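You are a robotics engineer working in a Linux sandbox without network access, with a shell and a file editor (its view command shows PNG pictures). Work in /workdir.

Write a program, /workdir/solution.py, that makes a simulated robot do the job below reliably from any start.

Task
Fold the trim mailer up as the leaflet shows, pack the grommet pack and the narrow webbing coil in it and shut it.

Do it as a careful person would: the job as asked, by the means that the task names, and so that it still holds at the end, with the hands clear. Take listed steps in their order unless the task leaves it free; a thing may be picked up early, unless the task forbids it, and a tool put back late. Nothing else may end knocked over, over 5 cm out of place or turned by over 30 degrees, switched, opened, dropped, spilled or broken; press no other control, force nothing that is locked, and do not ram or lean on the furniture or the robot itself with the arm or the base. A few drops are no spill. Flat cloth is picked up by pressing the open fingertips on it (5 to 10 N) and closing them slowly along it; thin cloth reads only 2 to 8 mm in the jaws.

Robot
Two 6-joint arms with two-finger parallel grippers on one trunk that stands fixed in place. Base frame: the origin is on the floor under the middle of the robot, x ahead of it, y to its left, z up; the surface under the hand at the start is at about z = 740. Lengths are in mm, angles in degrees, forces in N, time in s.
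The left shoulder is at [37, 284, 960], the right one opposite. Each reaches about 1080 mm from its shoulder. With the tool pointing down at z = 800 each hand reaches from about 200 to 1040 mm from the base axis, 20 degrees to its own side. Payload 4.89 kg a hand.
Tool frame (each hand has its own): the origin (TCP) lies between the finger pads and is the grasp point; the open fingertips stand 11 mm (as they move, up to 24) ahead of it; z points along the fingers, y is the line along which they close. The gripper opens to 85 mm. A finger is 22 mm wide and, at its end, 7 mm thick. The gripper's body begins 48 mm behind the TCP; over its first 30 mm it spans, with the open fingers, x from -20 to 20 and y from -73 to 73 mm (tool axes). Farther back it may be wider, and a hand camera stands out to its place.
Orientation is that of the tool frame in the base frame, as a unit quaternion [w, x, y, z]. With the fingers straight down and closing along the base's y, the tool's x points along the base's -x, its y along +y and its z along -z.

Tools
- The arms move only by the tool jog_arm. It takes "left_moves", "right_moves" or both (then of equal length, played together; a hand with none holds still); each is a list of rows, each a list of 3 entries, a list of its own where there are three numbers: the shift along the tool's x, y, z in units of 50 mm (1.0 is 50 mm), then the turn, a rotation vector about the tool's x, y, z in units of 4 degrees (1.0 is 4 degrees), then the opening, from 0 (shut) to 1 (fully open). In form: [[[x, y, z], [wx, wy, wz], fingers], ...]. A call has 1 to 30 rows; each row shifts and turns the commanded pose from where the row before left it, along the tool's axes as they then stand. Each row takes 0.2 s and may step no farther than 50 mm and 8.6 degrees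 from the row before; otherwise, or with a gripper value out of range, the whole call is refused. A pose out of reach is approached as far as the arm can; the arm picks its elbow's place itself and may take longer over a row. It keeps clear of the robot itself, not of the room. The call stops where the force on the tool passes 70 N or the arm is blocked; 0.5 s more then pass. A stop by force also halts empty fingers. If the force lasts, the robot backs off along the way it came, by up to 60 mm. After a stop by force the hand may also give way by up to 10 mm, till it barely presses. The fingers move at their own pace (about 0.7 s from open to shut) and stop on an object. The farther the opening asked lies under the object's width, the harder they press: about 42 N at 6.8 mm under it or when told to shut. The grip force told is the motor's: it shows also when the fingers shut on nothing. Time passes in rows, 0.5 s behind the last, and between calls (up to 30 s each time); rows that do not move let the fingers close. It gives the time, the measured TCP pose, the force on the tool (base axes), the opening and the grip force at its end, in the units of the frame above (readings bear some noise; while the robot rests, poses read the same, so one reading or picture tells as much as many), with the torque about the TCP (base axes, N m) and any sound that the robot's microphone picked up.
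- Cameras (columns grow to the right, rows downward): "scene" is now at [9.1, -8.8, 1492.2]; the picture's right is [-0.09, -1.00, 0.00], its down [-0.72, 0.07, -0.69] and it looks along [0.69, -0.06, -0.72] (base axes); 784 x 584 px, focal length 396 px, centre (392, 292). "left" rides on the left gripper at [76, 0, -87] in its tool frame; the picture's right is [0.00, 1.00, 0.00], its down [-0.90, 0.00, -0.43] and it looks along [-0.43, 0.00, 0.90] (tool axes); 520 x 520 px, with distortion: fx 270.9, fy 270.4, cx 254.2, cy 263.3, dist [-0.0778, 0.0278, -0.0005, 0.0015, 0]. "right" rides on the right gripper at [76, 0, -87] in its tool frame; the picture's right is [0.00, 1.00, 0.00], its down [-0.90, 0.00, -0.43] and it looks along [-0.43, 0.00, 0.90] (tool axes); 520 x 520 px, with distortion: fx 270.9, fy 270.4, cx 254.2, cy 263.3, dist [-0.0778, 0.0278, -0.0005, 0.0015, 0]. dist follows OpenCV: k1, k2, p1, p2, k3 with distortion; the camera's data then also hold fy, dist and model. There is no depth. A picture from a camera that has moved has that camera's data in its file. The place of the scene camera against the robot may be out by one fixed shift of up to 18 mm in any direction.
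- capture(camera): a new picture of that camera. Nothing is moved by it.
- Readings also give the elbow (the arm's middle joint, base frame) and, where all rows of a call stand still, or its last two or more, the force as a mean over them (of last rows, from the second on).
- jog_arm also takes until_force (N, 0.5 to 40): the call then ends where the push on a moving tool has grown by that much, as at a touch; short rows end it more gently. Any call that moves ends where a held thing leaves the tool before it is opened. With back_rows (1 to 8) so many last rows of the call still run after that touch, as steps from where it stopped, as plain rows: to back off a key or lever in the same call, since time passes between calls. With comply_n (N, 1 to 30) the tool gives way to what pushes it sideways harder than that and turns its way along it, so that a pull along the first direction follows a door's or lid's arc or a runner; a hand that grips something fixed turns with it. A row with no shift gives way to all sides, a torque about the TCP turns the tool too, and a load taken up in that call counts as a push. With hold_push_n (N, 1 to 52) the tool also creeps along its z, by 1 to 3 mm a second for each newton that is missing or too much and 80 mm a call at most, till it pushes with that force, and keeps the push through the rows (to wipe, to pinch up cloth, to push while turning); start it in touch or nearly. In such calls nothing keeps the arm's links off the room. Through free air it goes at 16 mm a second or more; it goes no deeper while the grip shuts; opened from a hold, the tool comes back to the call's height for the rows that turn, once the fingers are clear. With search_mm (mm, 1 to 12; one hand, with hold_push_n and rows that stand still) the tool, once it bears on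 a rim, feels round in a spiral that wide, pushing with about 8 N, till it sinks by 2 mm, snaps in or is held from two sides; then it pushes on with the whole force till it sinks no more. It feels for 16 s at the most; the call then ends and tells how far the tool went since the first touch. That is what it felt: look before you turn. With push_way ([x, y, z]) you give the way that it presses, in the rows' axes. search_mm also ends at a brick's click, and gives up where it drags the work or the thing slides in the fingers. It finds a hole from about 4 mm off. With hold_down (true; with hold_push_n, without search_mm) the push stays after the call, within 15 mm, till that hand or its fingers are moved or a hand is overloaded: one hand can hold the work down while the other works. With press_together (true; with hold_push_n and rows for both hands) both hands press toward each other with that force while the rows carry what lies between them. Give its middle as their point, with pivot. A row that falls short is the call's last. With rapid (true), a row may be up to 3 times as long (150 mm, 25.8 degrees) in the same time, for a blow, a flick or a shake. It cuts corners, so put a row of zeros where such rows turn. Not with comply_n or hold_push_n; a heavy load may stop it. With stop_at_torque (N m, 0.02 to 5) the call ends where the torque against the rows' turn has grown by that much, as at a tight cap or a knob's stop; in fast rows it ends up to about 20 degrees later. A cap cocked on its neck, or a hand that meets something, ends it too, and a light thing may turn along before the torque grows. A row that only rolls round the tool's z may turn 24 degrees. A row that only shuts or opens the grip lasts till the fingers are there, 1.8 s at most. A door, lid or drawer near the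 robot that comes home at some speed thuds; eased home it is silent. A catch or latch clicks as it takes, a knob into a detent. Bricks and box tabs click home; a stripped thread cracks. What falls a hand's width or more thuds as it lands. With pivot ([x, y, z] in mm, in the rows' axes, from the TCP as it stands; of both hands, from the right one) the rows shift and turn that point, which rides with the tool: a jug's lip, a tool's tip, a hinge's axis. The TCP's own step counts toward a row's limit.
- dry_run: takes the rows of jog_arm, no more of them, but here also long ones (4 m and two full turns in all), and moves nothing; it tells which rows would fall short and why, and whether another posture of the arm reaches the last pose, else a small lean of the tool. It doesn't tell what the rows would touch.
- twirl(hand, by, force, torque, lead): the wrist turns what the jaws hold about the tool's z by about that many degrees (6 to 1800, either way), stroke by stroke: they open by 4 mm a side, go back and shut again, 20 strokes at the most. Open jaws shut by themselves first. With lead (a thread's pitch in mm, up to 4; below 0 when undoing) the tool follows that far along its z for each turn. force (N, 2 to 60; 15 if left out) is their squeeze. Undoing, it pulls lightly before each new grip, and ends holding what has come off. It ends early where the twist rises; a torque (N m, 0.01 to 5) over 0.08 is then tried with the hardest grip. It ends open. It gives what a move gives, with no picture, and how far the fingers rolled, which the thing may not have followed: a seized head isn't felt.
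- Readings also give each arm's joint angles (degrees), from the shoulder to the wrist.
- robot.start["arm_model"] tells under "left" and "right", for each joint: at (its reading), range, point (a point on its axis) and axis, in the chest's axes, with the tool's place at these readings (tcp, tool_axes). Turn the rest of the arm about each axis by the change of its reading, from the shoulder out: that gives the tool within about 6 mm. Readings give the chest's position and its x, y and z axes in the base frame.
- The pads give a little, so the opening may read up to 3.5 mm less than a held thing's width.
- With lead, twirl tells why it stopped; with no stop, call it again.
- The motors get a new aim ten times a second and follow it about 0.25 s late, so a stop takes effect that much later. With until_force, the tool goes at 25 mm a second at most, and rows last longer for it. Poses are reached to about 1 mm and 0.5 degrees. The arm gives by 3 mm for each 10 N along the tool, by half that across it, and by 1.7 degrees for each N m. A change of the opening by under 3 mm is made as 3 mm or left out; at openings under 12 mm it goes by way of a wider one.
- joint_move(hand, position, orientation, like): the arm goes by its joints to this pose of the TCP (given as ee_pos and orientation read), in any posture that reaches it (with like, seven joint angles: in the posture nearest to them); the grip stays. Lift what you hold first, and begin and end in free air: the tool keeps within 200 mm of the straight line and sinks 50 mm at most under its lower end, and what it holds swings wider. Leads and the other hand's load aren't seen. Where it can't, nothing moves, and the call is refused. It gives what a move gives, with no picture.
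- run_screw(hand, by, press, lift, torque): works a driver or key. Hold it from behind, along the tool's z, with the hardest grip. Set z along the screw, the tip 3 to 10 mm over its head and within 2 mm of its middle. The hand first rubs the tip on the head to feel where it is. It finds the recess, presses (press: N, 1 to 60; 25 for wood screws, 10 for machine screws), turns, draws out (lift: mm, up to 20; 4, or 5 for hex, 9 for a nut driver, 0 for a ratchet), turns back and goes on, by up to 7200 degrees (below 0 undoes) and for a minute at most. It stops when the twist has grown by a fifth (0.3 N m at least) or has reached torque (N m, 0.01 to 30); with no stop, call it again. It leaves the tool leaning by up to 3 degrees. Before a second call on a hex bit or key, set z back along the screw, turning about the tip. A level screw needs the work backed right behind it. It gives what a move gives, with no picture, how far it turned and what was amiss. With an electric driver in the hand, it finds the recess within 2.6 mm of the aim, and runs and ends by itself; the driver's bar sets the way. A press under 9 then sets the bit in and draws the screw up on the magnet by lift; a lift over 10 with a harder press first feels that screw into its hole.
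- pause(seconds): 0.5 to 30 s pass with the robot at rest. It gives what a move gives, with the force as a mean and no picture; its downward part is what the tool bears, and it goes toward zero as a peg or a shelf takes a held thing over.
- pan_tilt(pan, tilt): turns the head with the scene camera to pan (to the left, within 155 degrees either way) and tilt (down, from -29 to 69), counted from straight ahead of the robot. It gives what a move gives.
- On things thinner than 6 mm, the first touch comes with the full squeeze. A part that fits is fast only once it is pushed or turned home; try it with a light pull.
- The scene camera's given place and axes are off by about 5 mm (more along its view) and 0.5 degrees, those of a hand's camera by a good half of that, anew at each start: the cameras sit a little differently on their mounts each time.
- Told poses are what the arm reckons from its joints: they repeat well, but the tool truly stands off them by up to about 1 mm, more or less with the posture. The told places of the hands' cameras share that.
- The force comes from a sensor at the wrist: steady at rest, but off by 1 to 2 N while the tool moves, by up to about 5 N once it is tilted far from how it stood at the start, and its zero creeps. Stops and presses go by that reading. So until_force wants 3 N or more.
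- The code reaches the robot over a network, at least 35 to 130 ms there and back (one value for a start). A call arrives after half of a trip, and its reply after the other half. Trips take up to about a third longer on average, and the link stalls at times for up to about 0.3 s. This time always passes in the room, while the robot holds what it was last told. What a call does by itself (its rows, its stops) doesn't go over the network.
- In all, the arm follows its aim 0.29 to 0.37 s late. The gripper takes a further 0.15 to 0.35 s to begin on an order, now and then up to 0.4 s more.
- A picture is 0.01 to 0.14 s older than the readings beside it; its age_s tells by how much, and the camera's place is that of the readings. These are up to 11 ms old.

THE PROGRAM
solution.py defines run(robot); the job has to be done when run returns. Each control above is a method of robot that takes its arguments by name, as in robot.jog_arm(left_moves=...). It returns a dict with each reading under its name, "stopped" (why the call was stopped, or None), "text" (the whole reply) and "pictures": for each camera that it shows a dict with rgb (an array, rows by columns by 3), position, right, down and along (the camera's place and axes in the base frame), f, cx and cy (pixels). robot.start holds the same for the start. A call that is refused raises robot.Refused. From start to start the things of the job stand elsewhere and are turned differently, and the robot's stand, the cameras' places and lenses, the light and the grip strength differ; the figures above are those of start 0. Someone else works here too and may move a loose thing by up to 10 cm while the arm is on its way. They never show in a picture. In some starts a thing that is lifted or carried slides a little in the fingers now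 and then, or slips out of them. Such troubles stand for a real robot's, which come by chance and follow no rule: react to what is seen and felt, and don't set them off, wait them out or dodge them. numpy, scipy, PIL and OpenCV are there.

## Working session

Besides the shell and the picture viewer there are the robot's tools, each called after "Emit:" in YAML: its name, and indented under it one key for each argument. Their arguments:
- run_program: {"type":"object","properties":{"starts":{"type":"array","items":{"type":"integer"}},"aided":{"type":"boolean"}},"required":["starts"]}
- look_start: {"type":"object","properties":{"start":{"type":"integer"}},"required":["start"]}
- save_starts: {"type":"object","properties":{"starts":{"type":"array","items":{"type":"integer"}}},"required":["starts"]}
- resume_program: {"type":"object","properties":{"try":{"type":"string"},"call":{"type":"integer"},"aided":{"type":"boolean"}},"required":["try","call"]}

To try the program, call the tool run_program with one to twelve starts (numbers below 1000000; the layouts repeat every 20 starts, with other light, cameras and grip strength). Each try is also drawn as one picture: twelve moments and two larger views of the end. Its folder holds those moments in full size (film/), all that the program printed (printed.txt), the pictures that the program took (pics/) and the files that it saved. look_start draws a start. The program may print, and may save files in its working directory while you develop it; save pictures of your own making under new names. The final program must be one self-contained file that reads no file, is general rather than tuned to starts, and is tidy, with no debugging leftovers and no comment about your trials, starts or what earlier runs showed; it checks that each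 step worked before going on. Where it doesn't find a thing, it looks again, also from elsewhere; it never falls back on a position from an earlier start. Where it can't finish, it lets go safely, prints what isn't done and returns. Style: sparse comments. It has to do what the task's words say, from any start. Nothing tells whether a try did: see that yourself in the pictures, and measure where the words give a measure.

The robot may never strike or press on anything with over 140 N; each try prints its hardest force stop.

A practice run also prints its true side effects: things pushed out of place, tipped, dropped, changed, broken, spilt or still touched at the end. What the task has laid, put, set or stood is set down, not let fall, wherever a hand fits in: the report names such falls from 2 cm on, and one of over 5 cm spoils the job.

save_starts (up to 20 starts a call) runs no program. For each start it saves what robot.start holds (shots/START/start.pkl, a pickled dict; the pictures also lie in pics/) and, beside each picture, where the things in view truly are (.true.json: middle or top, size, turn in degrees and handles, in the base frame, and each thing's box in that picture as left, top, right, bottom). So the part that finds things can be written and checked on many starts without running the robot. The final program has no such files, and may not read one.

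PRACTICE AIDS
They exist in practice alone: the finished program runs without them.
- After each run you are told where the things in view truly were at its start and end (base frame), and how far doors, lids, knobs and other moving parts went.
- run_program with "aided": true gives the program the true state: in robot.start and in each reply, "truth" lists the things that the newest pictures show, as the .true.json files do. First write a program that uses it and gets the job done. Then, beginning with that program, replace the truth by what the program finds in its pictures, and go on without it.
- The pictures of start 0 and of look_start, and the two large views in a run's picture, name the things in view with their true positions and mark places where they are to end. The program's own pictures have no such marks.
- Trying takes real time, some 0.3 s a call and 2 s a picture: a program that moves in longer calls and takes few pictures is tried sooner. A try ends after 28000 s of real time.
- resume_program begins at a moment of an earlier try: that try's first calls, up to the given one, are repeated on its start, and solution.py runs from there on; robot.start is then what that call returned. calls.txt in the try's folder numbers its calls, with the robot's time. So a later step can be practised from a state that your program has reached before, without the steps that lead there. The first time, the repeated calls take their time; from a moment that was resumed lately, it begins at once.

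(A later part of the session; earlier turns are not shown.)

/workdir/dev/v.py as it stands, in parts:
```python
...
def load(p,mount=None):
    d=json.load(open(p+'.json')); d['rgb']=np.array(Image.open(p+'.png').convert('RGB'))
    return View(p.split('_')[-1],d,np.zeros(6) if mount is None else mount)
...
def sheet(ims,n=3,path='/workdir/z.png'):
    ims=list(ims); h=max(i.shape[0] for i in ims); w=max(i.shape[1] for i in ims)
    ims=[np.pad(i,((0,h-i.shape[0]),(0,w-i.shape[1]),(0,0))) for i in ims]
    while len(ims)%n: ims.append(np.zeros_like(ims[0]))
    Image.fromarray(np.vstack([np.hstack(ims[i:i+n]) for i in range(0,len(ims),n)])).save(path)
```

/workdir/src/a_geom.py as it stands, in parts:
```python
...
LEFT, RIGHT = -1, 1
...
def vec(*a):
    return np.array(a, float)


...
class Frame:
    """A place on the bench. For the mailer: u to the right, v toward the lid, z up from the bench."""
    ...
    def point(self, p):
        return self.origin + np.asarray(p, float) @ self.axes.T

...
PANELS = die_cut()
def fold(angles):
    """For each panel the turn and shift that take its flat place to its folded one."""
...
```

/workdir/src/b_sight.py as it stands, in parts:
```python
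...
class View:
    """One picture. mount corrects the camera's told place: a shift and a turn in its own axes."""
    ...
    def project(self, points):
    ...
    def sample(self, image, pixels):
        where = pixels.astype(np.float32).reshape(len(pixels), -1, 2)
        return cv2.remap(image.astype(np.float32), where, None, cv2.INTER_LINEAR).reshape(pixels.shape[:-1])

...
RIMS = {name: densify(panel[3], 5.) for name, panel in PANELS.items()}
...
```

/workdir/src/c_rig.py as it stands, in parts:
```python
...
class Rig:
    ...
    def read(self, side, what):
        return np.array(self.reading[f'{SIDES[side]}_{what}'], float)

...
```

View /workdir/start0/pics/000_scene.png

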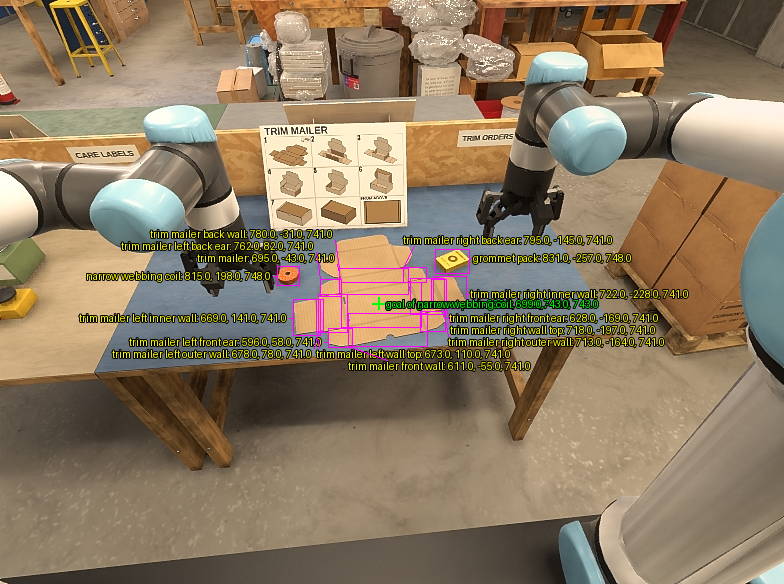

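```bash
cd /workdir && cat dev/t15.py dev/v.py dev/sh.py; ls runs/042_start29/ runs/034_start10; cut -c1-220 runs/042_start29/printed.txt
```

```text
exec(open('/workdir/dev/v.py').read())
B=Frame([555.3,0,740],-89.3); F=Frame([689.9,2.5,739.6],-176.3)
M={'left': vec(*[-0.15, -0.9, 7.78, -0.03, 0.23, -0.5]), 'right': vec(*[0.69, -1.03, 1.04, -0.19, 0.21, -0.42])}
ims=[]
for p in ('025_left','026_right','029_left','030_right'):
    v=load('/workdir/runs/041_start29/pics/'+p,M[p[4:]])
    t=time.time()
    print(p,[round(misfit([v],Frame(F.origin+d,F.yaw),{},B),1) for d in (vec(0,0,0),vec(5,0,0),vec(10,0,0),vec(0,10,0),vec(30,0,0),vec(0,-30,0))],(time.time()-t)/6)
    m=np.zeros(v.rgb.shape,np.uint8); m[v.warm]=(120,90,50); m[v.bench]=(0,200,200); m[v.blue]=(0,0,200); ims.append(m)
for f in sorted(glob.glob('/workdir/runs/034*/loc*.pkl')):
    d=pickle.load(open(f,'rb'))
    vs=[]
    for n,mount,rgb,place,axes,focal,centre,dist in d['views']:
        vs.append(View(n,dict(rgb=rgb,position=place,right=axes[:,0],down=axes[:,1],along=axes[:,2],f=focal[0],fy=focal[1],cx=centre[0],cy=centre[1],dist=dist),mount))
    print(f[-10:],[round(misfit([v],Frame(*d['frame']),d['expect'],B),1) for v in vs])
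print([round(misfit(vs[:2],Frame(*d['frame']),{**d['expect'],'lid':a},B),1) for a in (90,87,84,80,70,50)])
sheet(ims,4)
v=load('/workdir/runs/041_start29/pics/029_left'); print(v.rgb[300,250],v.rgb[330,262],v.rgb[450,200],v.rgb[200,450],v.rgb[400,150])
v=load('/workdir/runs/041_start29/pics/026_right'); print(v.rgb[300,250],v.rgb[330,262],v.rgb[450,200],v.rgb[400,150], v.rgb[440,455])
import json,pickle,time,sys,glob
from PIL import Image
for f in ('a_geom','b_sight'): exec(open('/workdir/src/%s.py'%f).read())
np.set_printoptions(suppress=True,linewidth=170,precision=2)
def load(p,mount=None):
    d=json.load(open(p+'.json')); d['rgb']=np.array(Image.open(p+'.png').convert('RGB'))
    return View(p.split('_')[-1],d,np.zeros(6) if mount is None else mount)
def truth(i):
    return {t['name']:t for t in json.load(open('/workdir/shots/%d/pics/000_scene.true.json'%i))['things']}
def overlay(v,frame,angles,S=2,reach=3):
    im=cv2.resize(v.rgb.astype(np.uint8),None,fx=S,fy=S,interpolation=cv2.INTER_CUBIC)
    for o in outlines(angles).values():
        P=densify(o[:,:2],3)[0] if 0 else np.vstack([np.linspace(a,b,8) for a,b in zip(o,np.roll(o,-1,0))])
        cv2.polylines(im,[np.round(((v.project(frame.point(P))+.5)*S-.5)*8).astype(np.int32)],True,(255,255,255),1,cv2.LINE_AA,3)
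    for p in match_outline(v,frame,angles,reach)[3]: cv2.circle(im,tuple(np.round((p+.5)*S-.5).astype(int).tolist()),1,(255,0,0),-1)
    return im
def sheet(ims,n=3,path='/workdir/z.png'):
    ims=list(ims); h=max(i.shape[0] for i in ims); w=max(i.shape[1] for i in ims)
    ims=[np.pad(i,((0,h-i.shape[0]),(0,w-i.shape[1]),(0,0))) for i in ims]
    while len(ims)%n: ims.append(np.zeros_like(ims[0]))
    Image.fromarray(np.vstack([np.hstack(ims[i:i+n]) for i in range(0,len(ims),n)])).save(path)
import sys
exec(open('/workdir/dev/v.py').read())
d=sorted(glob.glob('/workdir/runs/%s*'%sys.argv[1]))[0]
ps=sorted(glob.glob(d+'/pics/*.png'),key=lambda p:int(p.split('/')[-1].split('_')[0]))
if len(sys.argv)>2: ps=eval('ps['+sys.argv[2]+']')
print([p.split('/')[-1] for p in ps])
ims=[np.array(Image.open(p).convert('RGB')) for p in ps]
sheet([i if i.shape[1]==520 else i[40:560,132:652] for i in ims],3)
runs/034_start10:
calls.txt
film
film.png
loc336.pkl
loc359.pkl
loc383.pkl
loc408.pkl
loc432.pkl
loc482.pkl
pics
printed.txt
solution.py

runs/042_start29/:
calls.txt
film
film.png
loc065.pkl
loc131.pkl
loc168.pkl
loc199.pkl
loc208.pkl
loc245.pkl
loc268.pkl
loc315.pkl
loc373.pkl
loc375.pkl
pics
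printed.txt
solution.py
 13.8 surveyed [756.5  98.1 740. ] 140.0 789 0.0 |  | 756,97 y140 | L(0,0,0) R(0,0,0)   
STATE job.box = Frame([756.5, 98.1, 740.0], 140.00); job.bench = Frame([554.3, 0.0, 740.0], -89.59); job.level = {} ; job.rig.mounts.update({'left': vec(*[-0.12, -0.91, 7.79, -0.06, 0.24, -0.47]), 'right': vec(*[0.7, -0.
 30.1 surveyed [690.4   1.7 739.4] -176.2 381 0.0 |  | 689,1 y-176 | L(0,0,0) R(0,0,0)   
 48.4 surveyed [675.5   9.5 739.4] -107.3 846 0.0 |  | 675,9 y-108 | L(0,0,0) R(0,0,0)   
 62.0 surveyed [638.9   0.7 739.4] -90.3 738 0.0 |  | 638,1 y-91 | L(0,0,0) R(0,0,0)   
STATE job.box = Frame([638.9, 0.7, 739.4], -90.27); job.bench = Frame([554.3, 0.0, 739.4], -89.59); job.level = {-1: 739.7, 1: 739.4} ; job.rig.mounts.update({'scene': vec(*[2.06, -8.19, 7.93, 0.0, 0.0, 0.0]), 'left': ve
 65.4 located [638.4   1. ] -90.4 {} 282 [0.0, 0.0, 0.0] |  | 638,1 y-91 | L(0,0,0) R(0,0,0)   
 74.2 held |  | 639,1 y-91 | L(-4,-6,34) R(-0,-0,0) [  9.9 -39.3  12.3]  
 82.2 edge [ 0.7  0.4 -0.3] |  | 639,1 y-91 | L(-3,-5,34) R(0,0,0) [100.9 179.4   7.4]  stopped in row 8 (right hand): the force on the to
 83.2 pry 0 2.0 |  | 639,1 y-91 | L(-3,-6,34) R(2,5,-0) [100.8 178.7   7.8]  
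 84.3 pry 2 2.5 |  | 639,1 y-91 | L(-3,-6,34) R(2,6,-1) [101.  178.3  13. ]  
 85.5 pry 4 2.8 | B=3 lid=2 Rlidwg=2 | 639,1 y-91 | L(-4,-6,34) R(2,6,-1) [100.7 178.   19. ]  
 86.7 pry 8 2.9 | B=5 lid=4 Rlidwg=3 | 639,1 y-91 | L(-4,-6,35) R(2,5,-0) [100.8 176.9  28.2]  
 87.9 pry 13 3.3 | B=8 lid=7 Rlidwg=4 | 639,1 y-91 | L(-3,-6,34) R(2,7,-0) [100.8 174.   41.7]  
 89.0 pry 20 3.2 | B=12 lid=11 Rlidwg=5 | 639,1 y-91 | L(-4,-6,34) R(2,5,-0) [100.8 169.1  57.6]  
 90.2 pry 30 3.2 | B=19 lid=14 Rlidwg=6 | 639,1 y-91 | L(-4,-6,34) R(1,4,-0) [101.  158.   81.4]  
 91.6 pry 45 3.2 | B=33 lid=14 Rlidwg=7 | 639,1 y-91 | L(-4,-5,34) R(-0,4,1) [101.6 134.6 112.7]  
 93.3 pried | B=7 | 639,1 y-91 | L(-3,-6,34) R(-1,-1,-0)   
 97.5 swung 60 | B=52 lid=11 Rlidwg=5 | 639,1 y-91 | L(-3,-6,34) R(0,1,-2) [113.4 100.6 133.1]  
101.1 swung 136 | B=130 lid=8 Rlidwg=5 | 639,0 y-91 | L(-3,-5,34) R(0,2,-0) [113.1 -64.1 107.6]  
104.7 swung 60 | B=62 Rlidwg=2 | 639,0 y-91 | L(-3,-5,34) R(0,0,-0) [113.2  97.3 126.6]  
108.7 behind | B=62 Rlidwg=2 | 639,0 y-91 | L(-2,-3,34) R(0,0,0) [71.5 98.3 25.9]  
111.9 136 | B=134 Rlidwg=2 | 639,0 y-91 | L(-3,-3,34) R(-1,4,1) [72.7 30.3 39.9]  
113.3 150 | B=141 RBe=-12 | 639,0 y-91 | L(-4,-4,34) R(-0,9,6) [72.5 25.6 35.4]  
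121.9 waited | B=142 RBe=-13 | 639,0 y-91 | L(-3,-4,34) R(-1,7,6) [72.6 25.1 35.1]  
131.9 located [639.3   0.3] -90.5 {'back': 81, 'lid': 2} 191 [0.0, 0.0, 0.0] |  | 639,0 y-91 | L(0,0,0) R(0,-1,-0)   
140.8 held | B=82 | 639,0 y-91 | L(-3,-4,31) R(0,-0,-0) [-44.8  12.5   4.3]  
150.5 swung 136 | B=82 F=134 | 640,0 y-91 | L(-2,-4,30) R(1,-4,2) [ 35.7 -10.9  44.5]  
151.9 swung 146 | B=82 F=139 LFe=-8 RFe=-8 | 640,0 y-91 | L(-2,-3,31) R(2,-8,7) [35.3 -7.8 41.9]  
160.6 waited | B=82 F=140 LFe=-11 RFe=-11 | 640,0 y-90 | L(-2,-2,30) R(1,-6,6)   
164.1 swung 70 | B=82 F=83 | 640,0 y-90 | L(-2,-3,31) R(-0,1,0) [ 35.5 -55.9  52.5]  
168.6 located [639.9  -0.8] -90.1 {'front': 77} 263 [4.1, 35.3] | B=82 F=83 | 640,0 y-90 | L(-2,-3,31) R(0,0,0)   
173.6 ear 90 | B=81 F=83 RBe=87 | 640,0 y-90 | L(-2,-2,33) R(-0,-0,1) [99.6 20.2 19.5]  
175.3 ear 160 | B=76 F=83 RBe=156 | 640,0 y-90 | L(-3,-2,32) R(1,-2,2) [57.2 33.6 16.9]  
180.7 ear back | B=76 F=83 RBe=89 | 640,0 y-90 | L(-3,-2,33) R(-0,-1,1)   
186.0 ear 90 | B=76 F=84 RBe=89 RFe=87 | 640,0 y-90 | L(-2,-1,32) R(0,0,-0) [100.8 -20.   22.2]  
187.8 ear 160 | B=76 F=80 RBe=89 RFe=157 | 640,0 y-90 | L(-3,-1,32) R(1,1,-1) [ 57.8 -32.8  18.9]  
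193.2 ear back | B=76 F=78 RBe=89 RFe=90 | 640,0 y-90 | L(-2,-1,32) R(-1,1,-0)   
199.1 located [640.5   0.1] -90.3 {'front': 78, 'back': 76} 490 [0.2, 0.0, 0.2] | RBe=89 RFe=90 | 640,0 y-90 | L(0,0,0) R(0,0,0)   
207.1 drawn | RBe=89 RFe=90 | 592,1 y-88 | L(0,0,0) R(-0,0,-0)   
208.3 located [592.3   1.3] -88.3 {'front': 78, 'back': 75} 133 [0.2, 0.1, 0.2] | RBe=89 RFe=90 | 592,1 y-88 | L(0,-0,-0) R(0,0,0)   
217.3 held | B=75 F=77 RBe=89 RFe=90 | 593,1 y-88 | L(-0,-0,-0) R(2,-6,32) [ 3.1 10.2  7.3]  
222.7 ear 90 | B=75 F=77 LBe=89 RBe=89 RFe=90 | 593,1 y-88 | L(4,-2,-9) R(5,-6,32) [-97.6  21.2  19.7]  
224.5 ear 160 | B=74 F=77 LBe=159 RBe=89 RFe=90 | 593,1 y-88 | L(4,-2,-9) R(5,-6,32) [-54.8  35.8  15.7]  
229.8 ear back | B=74 F=77 LBe=91 RBe=89 RFe=90 | 593,1 y-88 | L(6,-1,-9) R(5,-6,32)   
236.0 ear 90 | B=74 F=84 LBe=90 LFe=87 RBe=89 RFe=90 | 593,1 y-88 | L(-1,-0,-0) R(2,-3,31) [-100.9  -21.    21.4]  
237.8 ear 160 | B=74 F=79 LBe=90 LFe=160 RBe=89 RFe=90 | 593,1 y-88 | L(-1,1,0) R(2,-3,31) [-58.2 -33.6  18.8]  
243.2 ear back | B=74 F=78 LBe=90 LFe=92 RBe=89 RFe=90 | 593,1 y-88 | L(1,0,-1) R(2,-4,32)   
245.7 located [593.   2.] -88.5 {'front': 78, 'back': 74} 60 [0.1, 51.9] | B=74 F=78 LBe=90 LFe=92 RBe=89 RFe=90 | 593,1 y-88 | L(0,0,0) R(3,-3,31)   
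268.6 located [592.8   2.5] -88.7 {'front': 85, 'back': 82} 70 [0.0, 49.7] | B=83 F=83 LBe=90 LFe=92 RBe=89 RFe=90 | 593,1 y-88 | L(0,0,0) R(1,-3,31)   
273.6 side 15 | B=83 F=83 LBe=90 LFe=92 Lo=9 RBe=89 RFe=90 | 594,1 y-88 | L(1,-1,-1) R(1,-3,31) [-137.3  -54.4  -10.5]  
275.3 side 45 | B=83 F=83 LBe=90 LFe=92 Lo=40 RBe=89 RFe=90 | 594,1 y-89 | L(-1,-0,-2) R(1,-3,31) [-134.   -51.    16.4]  
276.9 side 75 | B=83 F=83 LBe=90 LFe=92 Lo=71 RBe=89 RFe=90 | 594,1 y-89 | L(-2,-0,-1) R(1,-3,31) [-117.4  -46.9   36.2]  
278.3 side 92 | B=83 F=83 LBe=90 LFe=92 Lo=89 RBe=89 RFe=90 | 594,1 y-89 | L(-1,1,-1) R(1,-3,31) [-102.8  -45.9   41.7]  
280.6 side 35 | B=83 F=83 LBe=90 LFe=92 Lo=41 RBe=89 RFe=90 | 594,1 y-89 | L(1,1,0) R(2,-3,31) [-136.8  -52.3    7.9]  
289.8 roll 100 | B=83 F=83 LBe=91 LFe=92 Li=16 Lo=90 Lt=83 RBe=89 RFe=90 | 594,1 y-89 | L(0,1,3) R(2,-3,31) [-72.1  -5.   40.7]  
293.2 roll 150 | B=84 F=84 LBe=89 LFe=90 Li=60 Lo=89 Lt=91 RBe=89 RFe=90 | 594,1 y-89 | L(0,-2,3) R(1,-2,31) [-80.3  -5.   27.7]  
296.6 pinch 1 16.1 | B=84 F=84 LBe=93 LFe=93 Li=98 Lo=91 Lt=73 RBe=89 RFe=90 | 594,2 y-89 | L(-4,1,4) R(2,-2,31) [-85.7  -4.8  25. ]  
298.2 pinch 4 9.1 | B=84 F=84 LBe=90 LFe=90 Li=110 Lo=90 Lt=70 RBe=89 RFe=90 | 594,2 y-89 | L(-5,-1,6) R(1,-2,31) [-88.6  -4.9  25.2]  
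298.2 pinch 7 9.1 | B=84 F=84 LBe=90 LFe=90 Li=110 Lo=90 Lt=70 RBe=89 RFe=90 | 594,2 y-89 | L(-5,-1,6) R(1,-2,31) [-88.6  -4.9  25.2]  
298.2 pinch 0 9.1 | B=84 F=84 LBe=90 LFe=90 Li=110 Lo=90 Lt=70 RBe=89 RFe=90 | 594,2 y-89 | L(-5,-1,6) R(1,-2,31) [-88.6  -4.9  25.2]  
308.3 seated 0 | B=83 F=83 LBe=90 LFe=90 Li=109 Lo=90 Lt=70 RBe=89 RFe=90 | 594,2 y-89 | L(-1,0,29) R(1,-0,30) [-88.3  -5.2  62.6]  
315.7 located [601.8   7.5] -90.8 {} 70 [3.7, 31.2, 68.9] | LBe=87 LFe=87 Li=64 Lo=51 Lt=49 RBe=89 RFe=90 | 594,1 y-89 | L(0,0,0) R(0,0,0)   
324.5 held | B=84 F=83 LBe=86 LFe=87 Li=74 Lo=47 Lt=47 RBe=89 RFe=90 | 594,2 y-89 | L(-3,-6,33) R(0,0,-0) [-2.1 12.7  7.5]  
328.6 side 15 | B=84 F=84 LBe=85 LFe=87 Li=74 Lo=46 RBe=89 RFe=90 Ro=6 | 594,2 y-89 | L(-3,-6,32) R(-5,-11,-7) [136.3 -58.3 -14.2]  
330.2 side 45 | B=85 F=84 LBe=83 LFe=85 Li=74 Lo=45 RBe=89 RFe=90 Ro=51 | 596,0 y-87 | L(-3,-1,31) R(1,-0,-3) [133.6 -50.8  16.3]  
331.7 side 75 | B=85 F=84 LBe=83 LFe=84 Li=74 Lo=45 RBe=89 RFe=90 Ro=86 | 597,0 y-87 | L(-2,1,33) R(1,1,-1) [117.2 -46.7  35.9]  
333.1 side 92 | B=84 F=84 LBe=83 LFe=84 Li=73 Lo=44 RBe=140 RFe=134 Ro=94 | 596,2 y-88 | L(-7,0,33) R(16,-5,-6) [108.5 -47.4  38.2]  
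335.5 side 35 | B=84 F=83 LBe=83 LFe=84 Li=73 Lo=44 RBe=89 RFe=90 Ro=45 | 596,2 y-88 | L(-7,0,33) R(-1,0,0) [137.1 -51.5   7.4]  
343.9 roll 100 | B=83 F=83 LBe=83 LFe=84 Li=72 Lo=44 RBe=106 RFe=107 Ri=11 Ro=92 Rt=80 | 596,2 y-88 | L(-6,0,33) R(10,1,8) [75.4 -3.1 43.1]  
348.2 roll 150 | B=83 F=83 LBe=83 LFe=84 Li=71 Lo=44 RBe=95 RFe=95 Ri=74 Ro=91 Rt=76 | 596,2 y-88 | L(-7,-0,33) R(13,3,-1) [85.1 -3.2 26.8]  
351.7 pinch 1 15.6 | B=83 F=83 LBe=83 LFe=84 Li=70 Lo=43 RBe=92 RFe=92 Ri=102 Ro=91 Rt=70 | 596,3 y-88 | L(-8,1,32) R(27,-1,9) [92.6 -3.3 25.8]  
353.6 pinch 4 9.9 | B=83 F=83 LBe=83 LFe=84 Li=70 Lo=43 RBe=90 RFe=90 Ri=111 Ro=90 Rt=69 | 596,3 y-88 | L(-9,0,33) R(22,3,5) [94.3 -3.4 26.1]  
353.6 pinch 7 9.9 | B=83 F=83 LBe=83 LFe=84 Li=70 Lo=43 RBe=90 RFe=90 Ri=111 Ro=90 Rt=69 | 596,3 y-88 | L(-9,0,33) R(22,3,5) [94.3 -3.4 26.1]  
353.6 pinch 0 9.9 | B=83 F=83 LBe=83 LFe=84 Li=70 Lo=43 RBe=90 RFe=90 Ri=111 Ro=90 Rt=69 | 596,3 y-88 | L(-9,0,33) R(22,3,5) [94.3 -3.4 26.1]  
365.7 seated 0 | B=84 F=84 LBe=83 LFe=84 Li=70 Lo=43 RBe=99 RFe=99 Ri=79 Ro=57 Rt=40 | 596,3 y-88 | L(-6,1,32) R(-5,-1,28) [82.8 -4.3 61.3]  
373.0 located [601.3  21. ] -89.8 {} 69 [25.4, 109.8, 140.6] | LBe=83 LFe=84 Li=64 Lo=42 Lt=50 RBe=89 RFe=90 Ri=62 Ro=51 Rt=42 | 596,3 y-88 | L(0,0,0) R(0,0,0)   
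375.7 located [614.6  -1.1] -90.7 {} 37 [37.1, 31.2, 73.2] | LBe=83 LFe=84 Li=64 Lo=42 Lt=50 RBe=89 RFe=90 Ri=62 Ro=51 Rt=42 | 596,3 y-88 | L(0,0,0) R(0,0,0)   
375.7 located [612.    1.4] -89.1 {} 28 [24.2, 19.1, 62.9] | LBe=83 LFe=84 Li=64 Lo=42 Lt=50 RBe=89 RFe=90 Ri=62 Ro=51 Rt=42 | 596,3 y-88 | L(0,0,0) R(0,0,0)   
FAILURE the mailer was not seen in the shape it should have
375.7 fail | LBe=83 LFe=84 Li=64 Lo=42 Lt=50 RBe=89 RFe=90 Ri=62 Ro=51 Rt=42 | 596,3 y-88 | L(0,0,0) R(0,0,0)   
```

```bash
cd /workdir && cut -c1-260 runs/034_start10/printed.txt | sed -e 's/B=8[0-9] F=8[0-9] //' | cut -c1-250; cat runs/044_start29/printed.txt
```

```text
336.4 located [651.8   1.8] -88.6 {'lid': 2} 365 0.999 0.979 | F=89 LBe=90 Li=90 Lo=90 Lt=89 Ri=87 Ro=90 Rt=92 | 651,2 y-89 | L(0,0,0) R(-1,1,-0)   
339.0 over grommet pack [ 923.9 -278.9  739.9] (array([ 920. , -274.3,  739.9]), 70) | F=89 LBe=90 Li=90 Lo=90 Lt=89 RBe=90 Rt=92 | 651,2 y-89 | L(-1,-0,1) R(0,0,0) [274.9 229.7 110.8]  
342.9 down None | Li=90 Lo=90 Lt=89 RBe=90 Ro=90 | 651,2 y-89 | L(-1,0,-0) R(0,0,-0) [280.7 258.7  15.9]  
345.2 gripped 51.9 | Li=90 Lo=90 Lt=89 RBe=90 Ro=90 | 651,2 y-89 | L(-0,-0,-1) R(0,0,-0) [281.6 261.6   6.9]  
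350.3 carried 51.9 | Li=90 Lt=89 RBe=90 Ri=87 Ro=90 Rt=92 | 651,2 y-89 | L(-1,-0,0) R(0,0,0) [ 37.5   3.7 100.4]  
351.6 carried 51.9 | Li=90 Lo=90 Lt=89 RBe=90 Ri=87 Ro=90 Rt=92 | 651,2 y-89 | L(-1,-0,-0) R(0,0,0) [37.6  4.1 30.7]  
353.7 set 51.9 | Li=90 Lo=90 Lt=89 RBe=90 Ri=87 Ro=90 Rt=92 | 651,2 y-89 | L(-1,-0,0) R(1,0,2) [36.3  4.3 15.1]  stopped in row 8 (right hand): the force on the to
358.0 packed None | Li=90 Lt=89 RBe=90 Ri=87 Ro=90 Rt=92 | 651,2 y-89 | L(-0,1,1) R(0,0,0) [ 34.4   1.3 128.8]  
359.7 located [652.    1.8] -88.6 {'lid': 2} 365 0.999 0.976 | Li=90 Lo=90 Lt=89 RBe=90 RFe=90 Ri=87 Ro=90 Rt=92 | 651,2 y-89 | L(-0,0,0) R(0,0,0)   
362.2 over webbing coil [871.3 223.1 739.9] (array([862.7, 225.5, 739.9]), 90) | LBe=90 Li=90 Lo=90 Lt=89 RBe=90 Ri=87 Ro=90 Rt=92 | 651,2 y-89 | L(0,0,0) R(0,-0,-0) [-224.1  191.7  111.1]  
366.1 down None | B=89 LBe=90 Li=90 Lo=90 Lt=89 Ri=87 Ro=90 Rt=92 | 651,2 y-89 | L(1,-0,-0) R(-0,0,-0) [-220.   214.    16.1]  
368.5 gripped 55.2 | B=89 LBe=90 Li=90 Lo=90 Lt=89 Ri=87 Ro=90 Rt=92 | 651,2 y-89 | L(1,-0,0) R(-0,0,-0) [-219.2  216.7    7.7]  
373.5 carried 55.2 | LBe=90 Li=90 Lo=90 Lt=89 Ri=87 Rt=92 | 651,2 y-89 | L(0,0,0) R(-0,0,-0) [-37.4   4.7 100.9]  
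374.8 carried 55.2 | LBe=90 Li=90 Lo=90 Lt=89 Ri=87 Ro=90 Rt=92 | 651,2 y-89 | L(0,0,0) R(-0,0,0) [-37.3   4.8  30.4]  
376.9 set 55.2 | LBe=90 Li=90 Lo=90 Lt=89 Ri=87 Ro=90 Rt=92 | 652,2 y-89 | L(0,1,1) R(-0,0,-0) [-36.7   4.8  16.1]  stopped in row 8 (left hand): the force on the too
381.1 packed (array([-36.3,   5.8,   2.8]), 230) | LBe=90 Li=90 Lo=90 Lt=89 Ri=87 Rt=92 | 652,2 y-89 | L(0,0,0) R(0,-0,0) [-35.1   1.  127.9]  
383.6 located [652.1   1.9] -88.6 {'lid': 2} 363 0.999 0.974 | LBe=90 LFe=90 Li=90 Lo=90 Lt=89 Ri=87 Ro=90 Rt=92 | 652,2 y-89 | L(0,0,0) R(0,-0,0)   
389.6 tuck taken 2.8 | Lo=90 Lt=89 RBe=90 Ri=87 Ro=90 Rt=92 | 651,2 y-89 | L(0,-0,-0) R(-0,0,-0) [ 24.1  59.  184.8]  
394.0 wing 90 | B=90 F=89 LBe=90 Li=90 Llidwg=85 Lo=90 Lt=89 lid=-2 RBe=90 Rt=92 | 648,0 y-88 | L(-1,2,1) R(2,-1,-0) [-91.3  19.2 127.1]  
395.7 wing 162 | B=90 F=89 LBe=90 Li=90 Llidwg=155 Lo=90 Lt=89 RBe=90 Rt=92 | 652,1 y-88 | L(-1,-0,-1) R(2,1,-1) [-51.1  32.6 126.7]  
402.9 wing left | B=90 F=89 Llidwg=88 Lo=90 Lt=89 RBe=90 Ri=87 Ro=90 Rt=92 | 652,1 y-88 | L(0,0,0) R(0,0,-1)   
408.3 located [652.8   1.5] -88.3 {'lid': 1} 390 0.999 0.979 | LBe=90 Li=90 Llidwg=88 Lo=90 Lt=89 RBe=90 Ri=87 Ro=90 Rt=92 | 652,1 y-88 | L(-0,0,-0) R(0,0,0)   
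414.1 tuck taken 2.8 | B=90 F=89 LBe=90 Li=90 Llidwg=88 Lo=90 Lt=89 Ro=90 Rt=92 | 653,1 y-88 | L(-0,-1,0) R(-0,0,0) [-24.9  59.8 183.2]  
418.6 wing 90 | B=90 F=90 LBe=90 Llidwg=88 Lt=89 lid=-2 RBe=90 Ri=87 Rlidwg=87 Ro=90 Rt=92 tuck=2 | 649,3 y-89 | L(-2,-2,0) R(2,0,-0) [ 90.8  20.5 127.2]  
420.3 wing 162 | B=90 F=90 LBe=90 Llidwg=88 Lt=89 RBe=90 Ri=87 Rlidwg=156 Ro=90 Rt=92 | 653,2 y-88 | L(-2,-0,0) R(2,-2,-1) [ 50.7  33.8 127.2]  
427.2 wing left | B=90 F=90 LBe=90 Li=90 Llidwg=88 Lo=90 Lt=89 Rlidwg=89 Ro=90 Rt=92 | 654,1 y-88 | L(-0,-1,0) R(0,0,0)   
432.7 located [654.8   1.6] -88.1 {'lid': 1} 403 0.999 0.978 | LBe=90 Li=90 Llidwg=88 Lo=90 Lt=89 RBe=90 Ri=87 Rlidwg=89 Ro=90 Rt=92 | 654,1 y-88 | L(0,0,0) R(0,-0,0)   
440.1 held | B=90 F=90 Li=90 Llidwg=88 Lt=89 RBe=90 Ri=87 Rlidwg=89 Ro=90 Rt=92 | 655,1 y-88 | L(0,-0,-0) R(3,-4,15) [97.7  7.7 47.7]  
445.5 tuck taken 3.2 | B=90 F=90 LBe=90 Llidwg=88 Lt=89 RBe=90 Ri=87 Rlidwg=89 Ro=90 Rt=92 | 655,2 y-88 | L(-0,-1,-0) R(2,-4,16) [-24.9  59.7 184.6]  
448.0 tuck bent | B=88 F=90 LBe=90 Llidwg=88 Lt=89 lid=-2 RBe=90 Ri=87 Rlidwg=89 Ro=90 Rt=92 tuck=69 | 657,3 y-89 | L(-1,-0,2) R(-0,2,16) [-25.6  53.5 175.7]  
457.6 tuck left | B=89 F=90 Li=90 Llidwg=88 Lt=89 RBe=90 Ri=87 Rlidwg=89 Ro=90 Rt=92 tuck=38 | 656,2 y-89 | L(0,0,0) R(1,1,17)   
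465.0 lid 40 39.6 | B=91 F=90 Li=90 Llidwg=88 Lt=89 lid=40 RBe=90 Ri=87 Rlidwg=89 Ro=90 Rt=92 tuck=94 | 657,2 y-89 | L(-3,-2,7) R(1,2,17) [ -0.1  -9.8 126.8]  
466.8 lid 55 40.0 | B=89 F=90 Li=90 Llidwg=88 Lt=89 lid=57 RBe=90 Ri=87 Rlidwg=89 Ro=90 Rt=92 tuck=115 | 657,2 y-89 | L(-3,-4,5) R(1,2,16) [  0.4 -14.5 101.2]  
468.1 lid 64 39.6 | B=88 F=90 Li=90 Llidwg=88 Lt=89 lid=66 RBe=90 Ri=87 Rlidwg=89 Ro=90 Rt=92 tuck=114 | 657,2 y-89 | L(-1,-4,4) R(1,2,17) [  0.5 -20.   89.2]  
469.6 lid 74 39.6 | B=88 F=90 Li=90 Llidwg=88 Lt=89 lid=75 RBe=90 Ri=87 Rlidwg=89 Ro=90 Rt=92 tuck=113 | 657,2 y-89 | L(-1,-2,3) R(1,2,17) [  0.4 -24.   75.4]  
471.3 freed | B=91 F=89 Li=90 Llidwg=89 Lt=89 lid=75 RBe=90 Ri=87 Rlidwg=89 Ro=90 Rt=92 tuck=101 | 657,2 y-89 | L(-0,3,4) R(0,1,17) [  0.4 -32.7  74.4]  
473.4 down 0 | B=91 F=89 Li=90 Llidwg=89 Lt=89 lid=89 RBe=90 Ri=87 Rlidwg=89 Ro=90 Rt=92 tuck=90 | 657,2 y-89 | L(-1,2,4) R(1,1,17) [  0.5 -34.9  67.5]  
482.4 located [657.1   2. ] -89.0 {'lid': 164} 270 0.96 0.971 | LBe=90 Li=90 Llidwg=89 Lo=90 Lt=89 lid=89 RBe=90 Ri=87 Rlidwg=89 Ro=90 Rt=92 tuck=90 | 657,2 y-89 | L(0,0,0) R(0,0,0)   
grom[661, -36, 751] y-89 t0 narr[660, 40, 751] y-109 t0
296.6 pinch      o90.7 t72.7 i97.5 sum260.9 B84.0 F84.0 e93/93 w16.1 [-4.7  0.8  3.6] [-85.4  -4.9  25.2] clicks 0 
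298.2 rock1      o90.0 t70.2 i109.9 sum270.1 B83.6 F83.5 e90/90 w9.1 [-5.6 -1.5  6.3] [-88.8  -4.8  25.3] clicks 0 
299.2 rock0      o89.9 t70.5 i109.6 sum270.0 B83.6 F83.5 e90/90 w9.1 [1.4 1.3 3.8] [-88.9  -4.8  25.3] clicks 0 
300.2 rock-3     o90.4 t72.1 i108.1 sum270.6 B83.6 F83.5 e90/90 w9.6 [1.5 2.8 2.8] [-88.5  -4.9  25.3] clicks 0 
301.3 rock-6     o90.4 t75.8 i104.4 sum270.6 B83.6 F83.5 e90/90 w11.2 [-3.  -0.2  2.8] [-89.1  -4.9  25.1] clicks 0 
302.3 rock-9     o90.5 t79.9 i100.5 sum270.9 B83.6 F83.5 e90/90 w12.7 [-8.4  0.8  4.4] [-90.3  -4.6  24.8] clicks 2 
304.1 rock0      o90.0 t79.4 i101.0 sum270.4 B87.1 F87.2 e90/90 w9.6 [-2.6  0.4  2.3] [-88.7  -4.7  24.4] clicks 2 
305.2 down15     o90.1 t79.4 i101.0 sum270.5 B87.2 F87.2 e90/90 w9.6 [-2.4  0.4  9.2] [-88.6  -4.8  24.3] clicks 2 
306.6 down25     o90.0 t79.4 i101.0 sum270.4 B87.2 F87.2 e90/90 w9.6 [-1.9 -3.2 23.9] [-88.7  -4.7  24.3] clicks 2 
307.5 down35     o90.1 t79.4 i100.9 sum270.4 B87.2 F87.3 e90/90 w9.6 [-3.  -6.3 32. ] [-88.7  -4.7  24.2] clicks 2 
308.7 down45     o90.0 t80.5 i99.9 sum270.4 B87.6 F87.6 e90/90 w9.6 [-0.6 -3.3 39.1] [-88.4  -4.6  23.7] clicks 2 
309.9 down55     o89.9 t82.6 i97.8 sum270.3 B87.7 F87.7 e90/90 w9.1 [-0.9 -2.8 39.5] [-88.5  -4.2  19.2] clicks 2 
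313.4 open       o89.5 t82.9 i96.3 sum268.7 B87.8 F87.8 e90/90 w24.4 [-1.2 -0.4  1. ] [-88.7  -4.1  19.7] clicks 2 
```

```bash
cd /workdir && cat >> dev/v.py <<'E'
def loc(f):
    d=pickle.load(open(glob.glob('/workdir/runs/'+f.replace('/','*/loc')+'.pkl')[0] if not f.startswith('/') else f,'rb'))
    d['vs']=[View(n,dict(rgb=rgb,position=place,right=axes[:,0],down=axes[:,1],along=axes[:,2],f=focal[0],fy=focal[1],cx=centre[0],cy=centre[1],dist=dist),mount) for n,mount,rgb,place,axes,focal,centre,dist in d['views']]
    d['F']=Frame(*d['frame'])
    return d
E
cat > dev/t19.py <<'E'
exec(open('/workdir/dev/v.py').read())
ims=[]
for f in ('042/168','042/199','042/245','042/315'):
    d=loc(f)
    for v in d['vs'][:-1]: ims.append(v.rgb.astype(np.uint8))
sheet(ims,3)
E
python3 dev/t19.py
```

```text
(no output)
```

View /workdir/z.png

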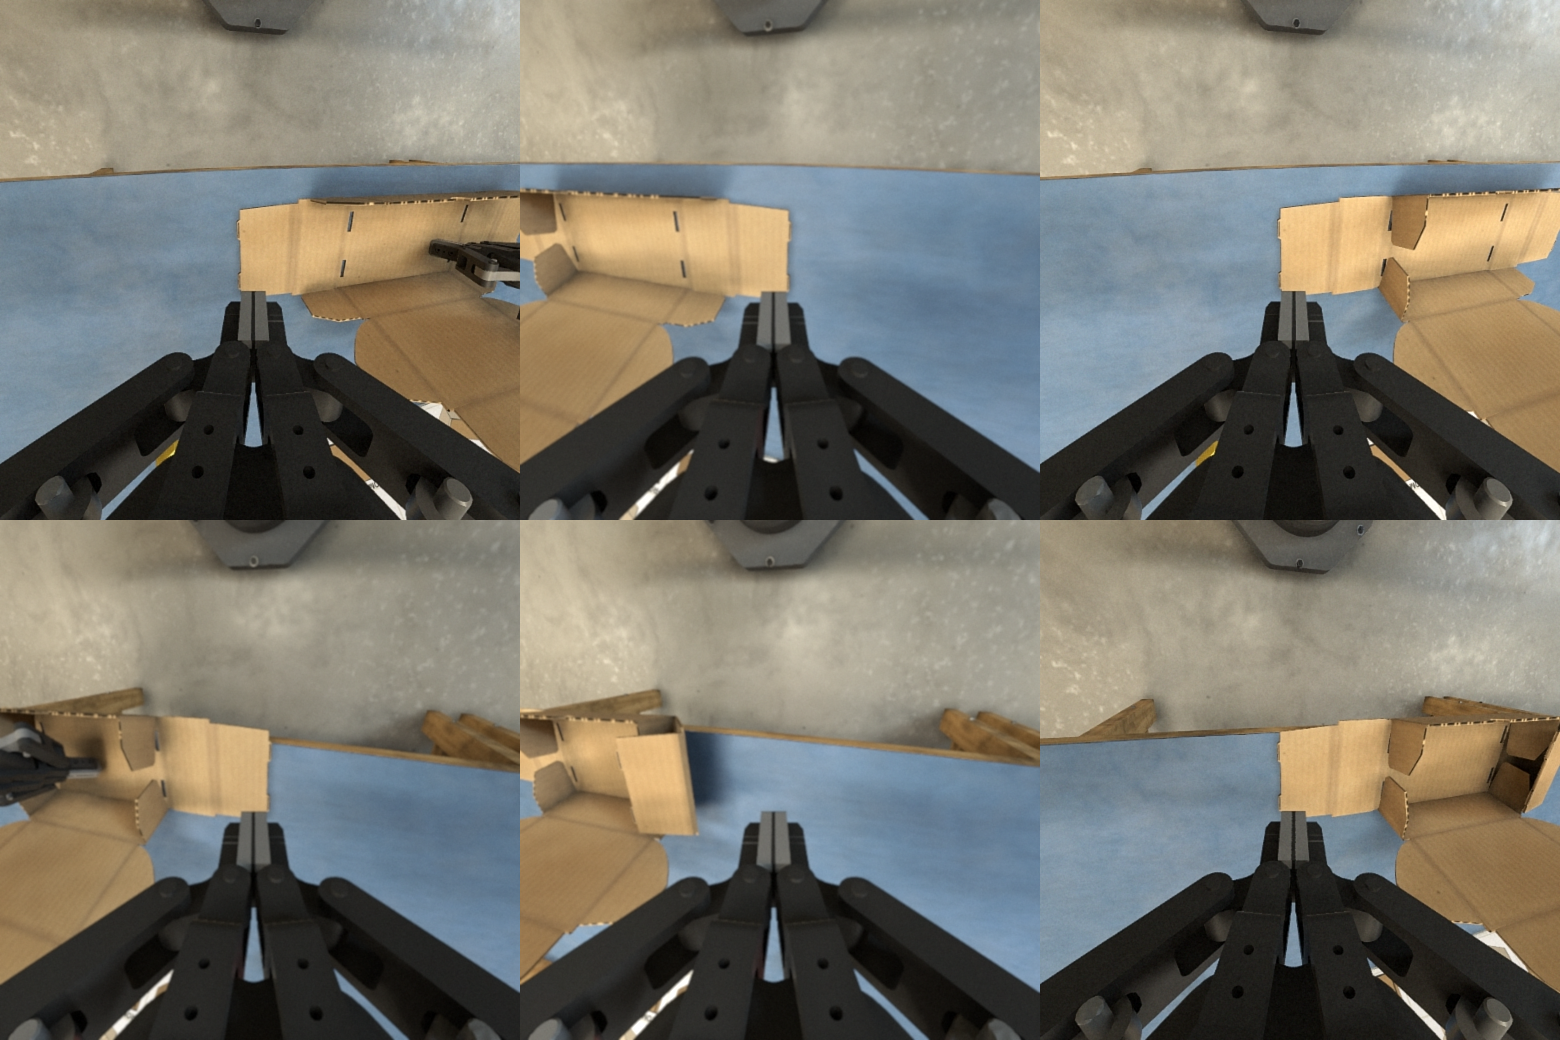

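```bash
cd /workdir && cat > dev/t20.py <<'E'
exec(open('/workdir/dev/v.py').read())
def relief(view):
    grey=cv2.GaussianBlur(np.log(view.rgb[...,0]+10),(0,0),1.)
    g=np.hypot(cv2.Sobel(grey,cv2.CV_32F,1,0),cv2.Sobel(grey,cv2.CV_32F,0,1))
    return cv2.dilate(np.minimum(g,.4),np.ones((3,3)))*(1-cv2.dilate(view.dark.astype(np.uint8),np.ones((7,7))))
def scan(view,frame,angles,panel,rng):
    R=relief(view); out=[]
    pts=RIMS[panel][0]; parent,point,way,_=PANELS[panel]
    far=np.abs(np.cross(pts-vec(*point,0),vec(*way,0))[:,2])>12
    for a in rng:
        rot,shift=fold({**angles,panel:a})[panel]
        px=view.project(frame.point(pts[far]@rot.T+shift))
        out.append(view.sample(R,px[:,None]).mean())
    return np.array(out)
rng=np.arange(-10,131,10)
print(rng)
np.set_printoptions(precision=0)
for f,ps in (('042/168',['e']),('042/199',['e']),('042/208',['e']),('042/245',['e']),('042/268',['e']),('034/383',['w']),('034/408',['w']),('034/432',['w'])):
    d=loc(f)
    for v in d['vs'][:-1]:
        s=LEFT if v.name=='left' else RIGHT
        for p in ([('front ear',s),('back ear',s)] if ps==['e'] else [('wing',s)]):
            sc=scan(v,d['F'],d['angles'],p,rng)
            print(f,v.name,p[0].ljust(10),d['angles'].get(p,0),rng[sc.argmax()],sc*100)
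E
python3 dev/t20.py
```

```text
[-10   0  10  20  30  40  50  60  70  80  90 100 110 120 130]
042/168 right front ear  0 0 [21. 37. 36. 21. 19. 17. 12. 10. 13. 18. 17. 15. 11.  9. 11.]
042/168 right back ear   0 0 [29. 40. 30. 25. 22. 20. 23. 21. 24. 28. 23. 20. 17. 15. 15.]
042/199 left front ear  0 0 [17. 40. 27. 14. 12. 12.  9.  8. 10. 15. 15. 11.  7.  6.  7.]
042/199 left back ear   0 0 [31. 36. 21. 13. 11. 12. 17. 18. 22. 24. 20. 14. 12. 10. 12.]
042/199 right front ear  90.0 0 [23. 40. 15. 13. 13. 14. 13. 15. 23. 31. 40. 23. 13. 12. 12.]
042/199 right back ear   90.0 90 [16. 22. 22. 16. 16. 18. 25. 24. 24. 20. 37. 29. 20. 17. 18.]
042/208 left front ear  0 0 [21. 40. 20. 14. 12. 11.  8.  7. 10. 15. 14. 10.  6.  5.  6.]
042/208 left back ear   0 0 [30. 37. 21. 13. 11. 12. 16. 18. 23. 23. 19. 13. 11. 10. 12.]
042/208 right front ear  90.0 90 [20. 33. 12. 11. 14. 13. 12. 14. 22. 31. 40. 25. 13. 12. 12.]
042/208 right back ear   90.0 90 [17. 20. 22. 16. 15. 17. 26. 30. 28. 28. 40. 27. 20. 19. 19.]
042/245 left front ear  90.0 0 [20. 38. 16. 13. 16. 16. 15. 16. 19. 26. 38. 27. 18. 18. 23.]
042/245 left back ear   90.0 90 [17. 21. 20. 17. 17. 19. 28. 26. 20. 25. 38. 32. 20. 20. 21.]
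042/268 left front ear  90.0 90 [26. 28. 13. 14. 16. 16. 17. 20. 19. 20. 37. 29. 16. 15. 20.]
042/268 left back ear   90.0 90 [17. 21. 18. 14. 17. 20. 30. 24. 21. 26. 38. 34. 20. 19. 20.]
034/383 left wing       0 40 [18. 27. 12.  9. 10. 27. 14. 13. 12. 12. 10. 11. 12. 12. 10.]
034/383 right wing       0 0 [20. 38. 16. 10. 13. 23. 20. 12. 11. 12. 11. 11. 12. 12. 11.]
034/408 left wing       90.0 40 [ 8.  9.  9.  9. 12. 35. 16. 11. 11. 17. 32. 18. 13. 12. 12.]
034/408 right wing       0 0 [22. 34. 18. 11. 13. 20. 22. 13. 13. 11. 11. 10. 12. 12. 11.]
034/432 left wing       90.0 40 [ 8. 11. 10. 10. 12. 34. 16. 11. 11. 17. 33. 17. 14. 12. 11.]
034/432 right wing       90.0 90 [ 6.  9.  9. 11. 12. 27. 19. 10. 10. 13. 34. 23. 14. 11. 11.]
```

```bash
cd /workdir && ls runs/034_start10/pics | grep png | tr '\n' ' '; python3 dev/sh.py 034 '3:13'
```

```text
232_scene.png 234_left.png 235_right.png 236_scene.png 238_right.png 250_right.png 252_left.png 253_right.png 254_scene.png 256_left.png 268_left.png 270_left.png 271_right.png 272_scene.png 284_left.png 285_right.png 286_scene.png 298_left.png 299_right.png 300_scene.png 327_left.png 328_right.png 329_scene.png ['236_scene.png', '238_right.png', '250_right.png', '252_left.png', '253_right.png', '254_scene.png', '256_left.png', '268_left.png', '270_left.png', '271_right.png']
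```

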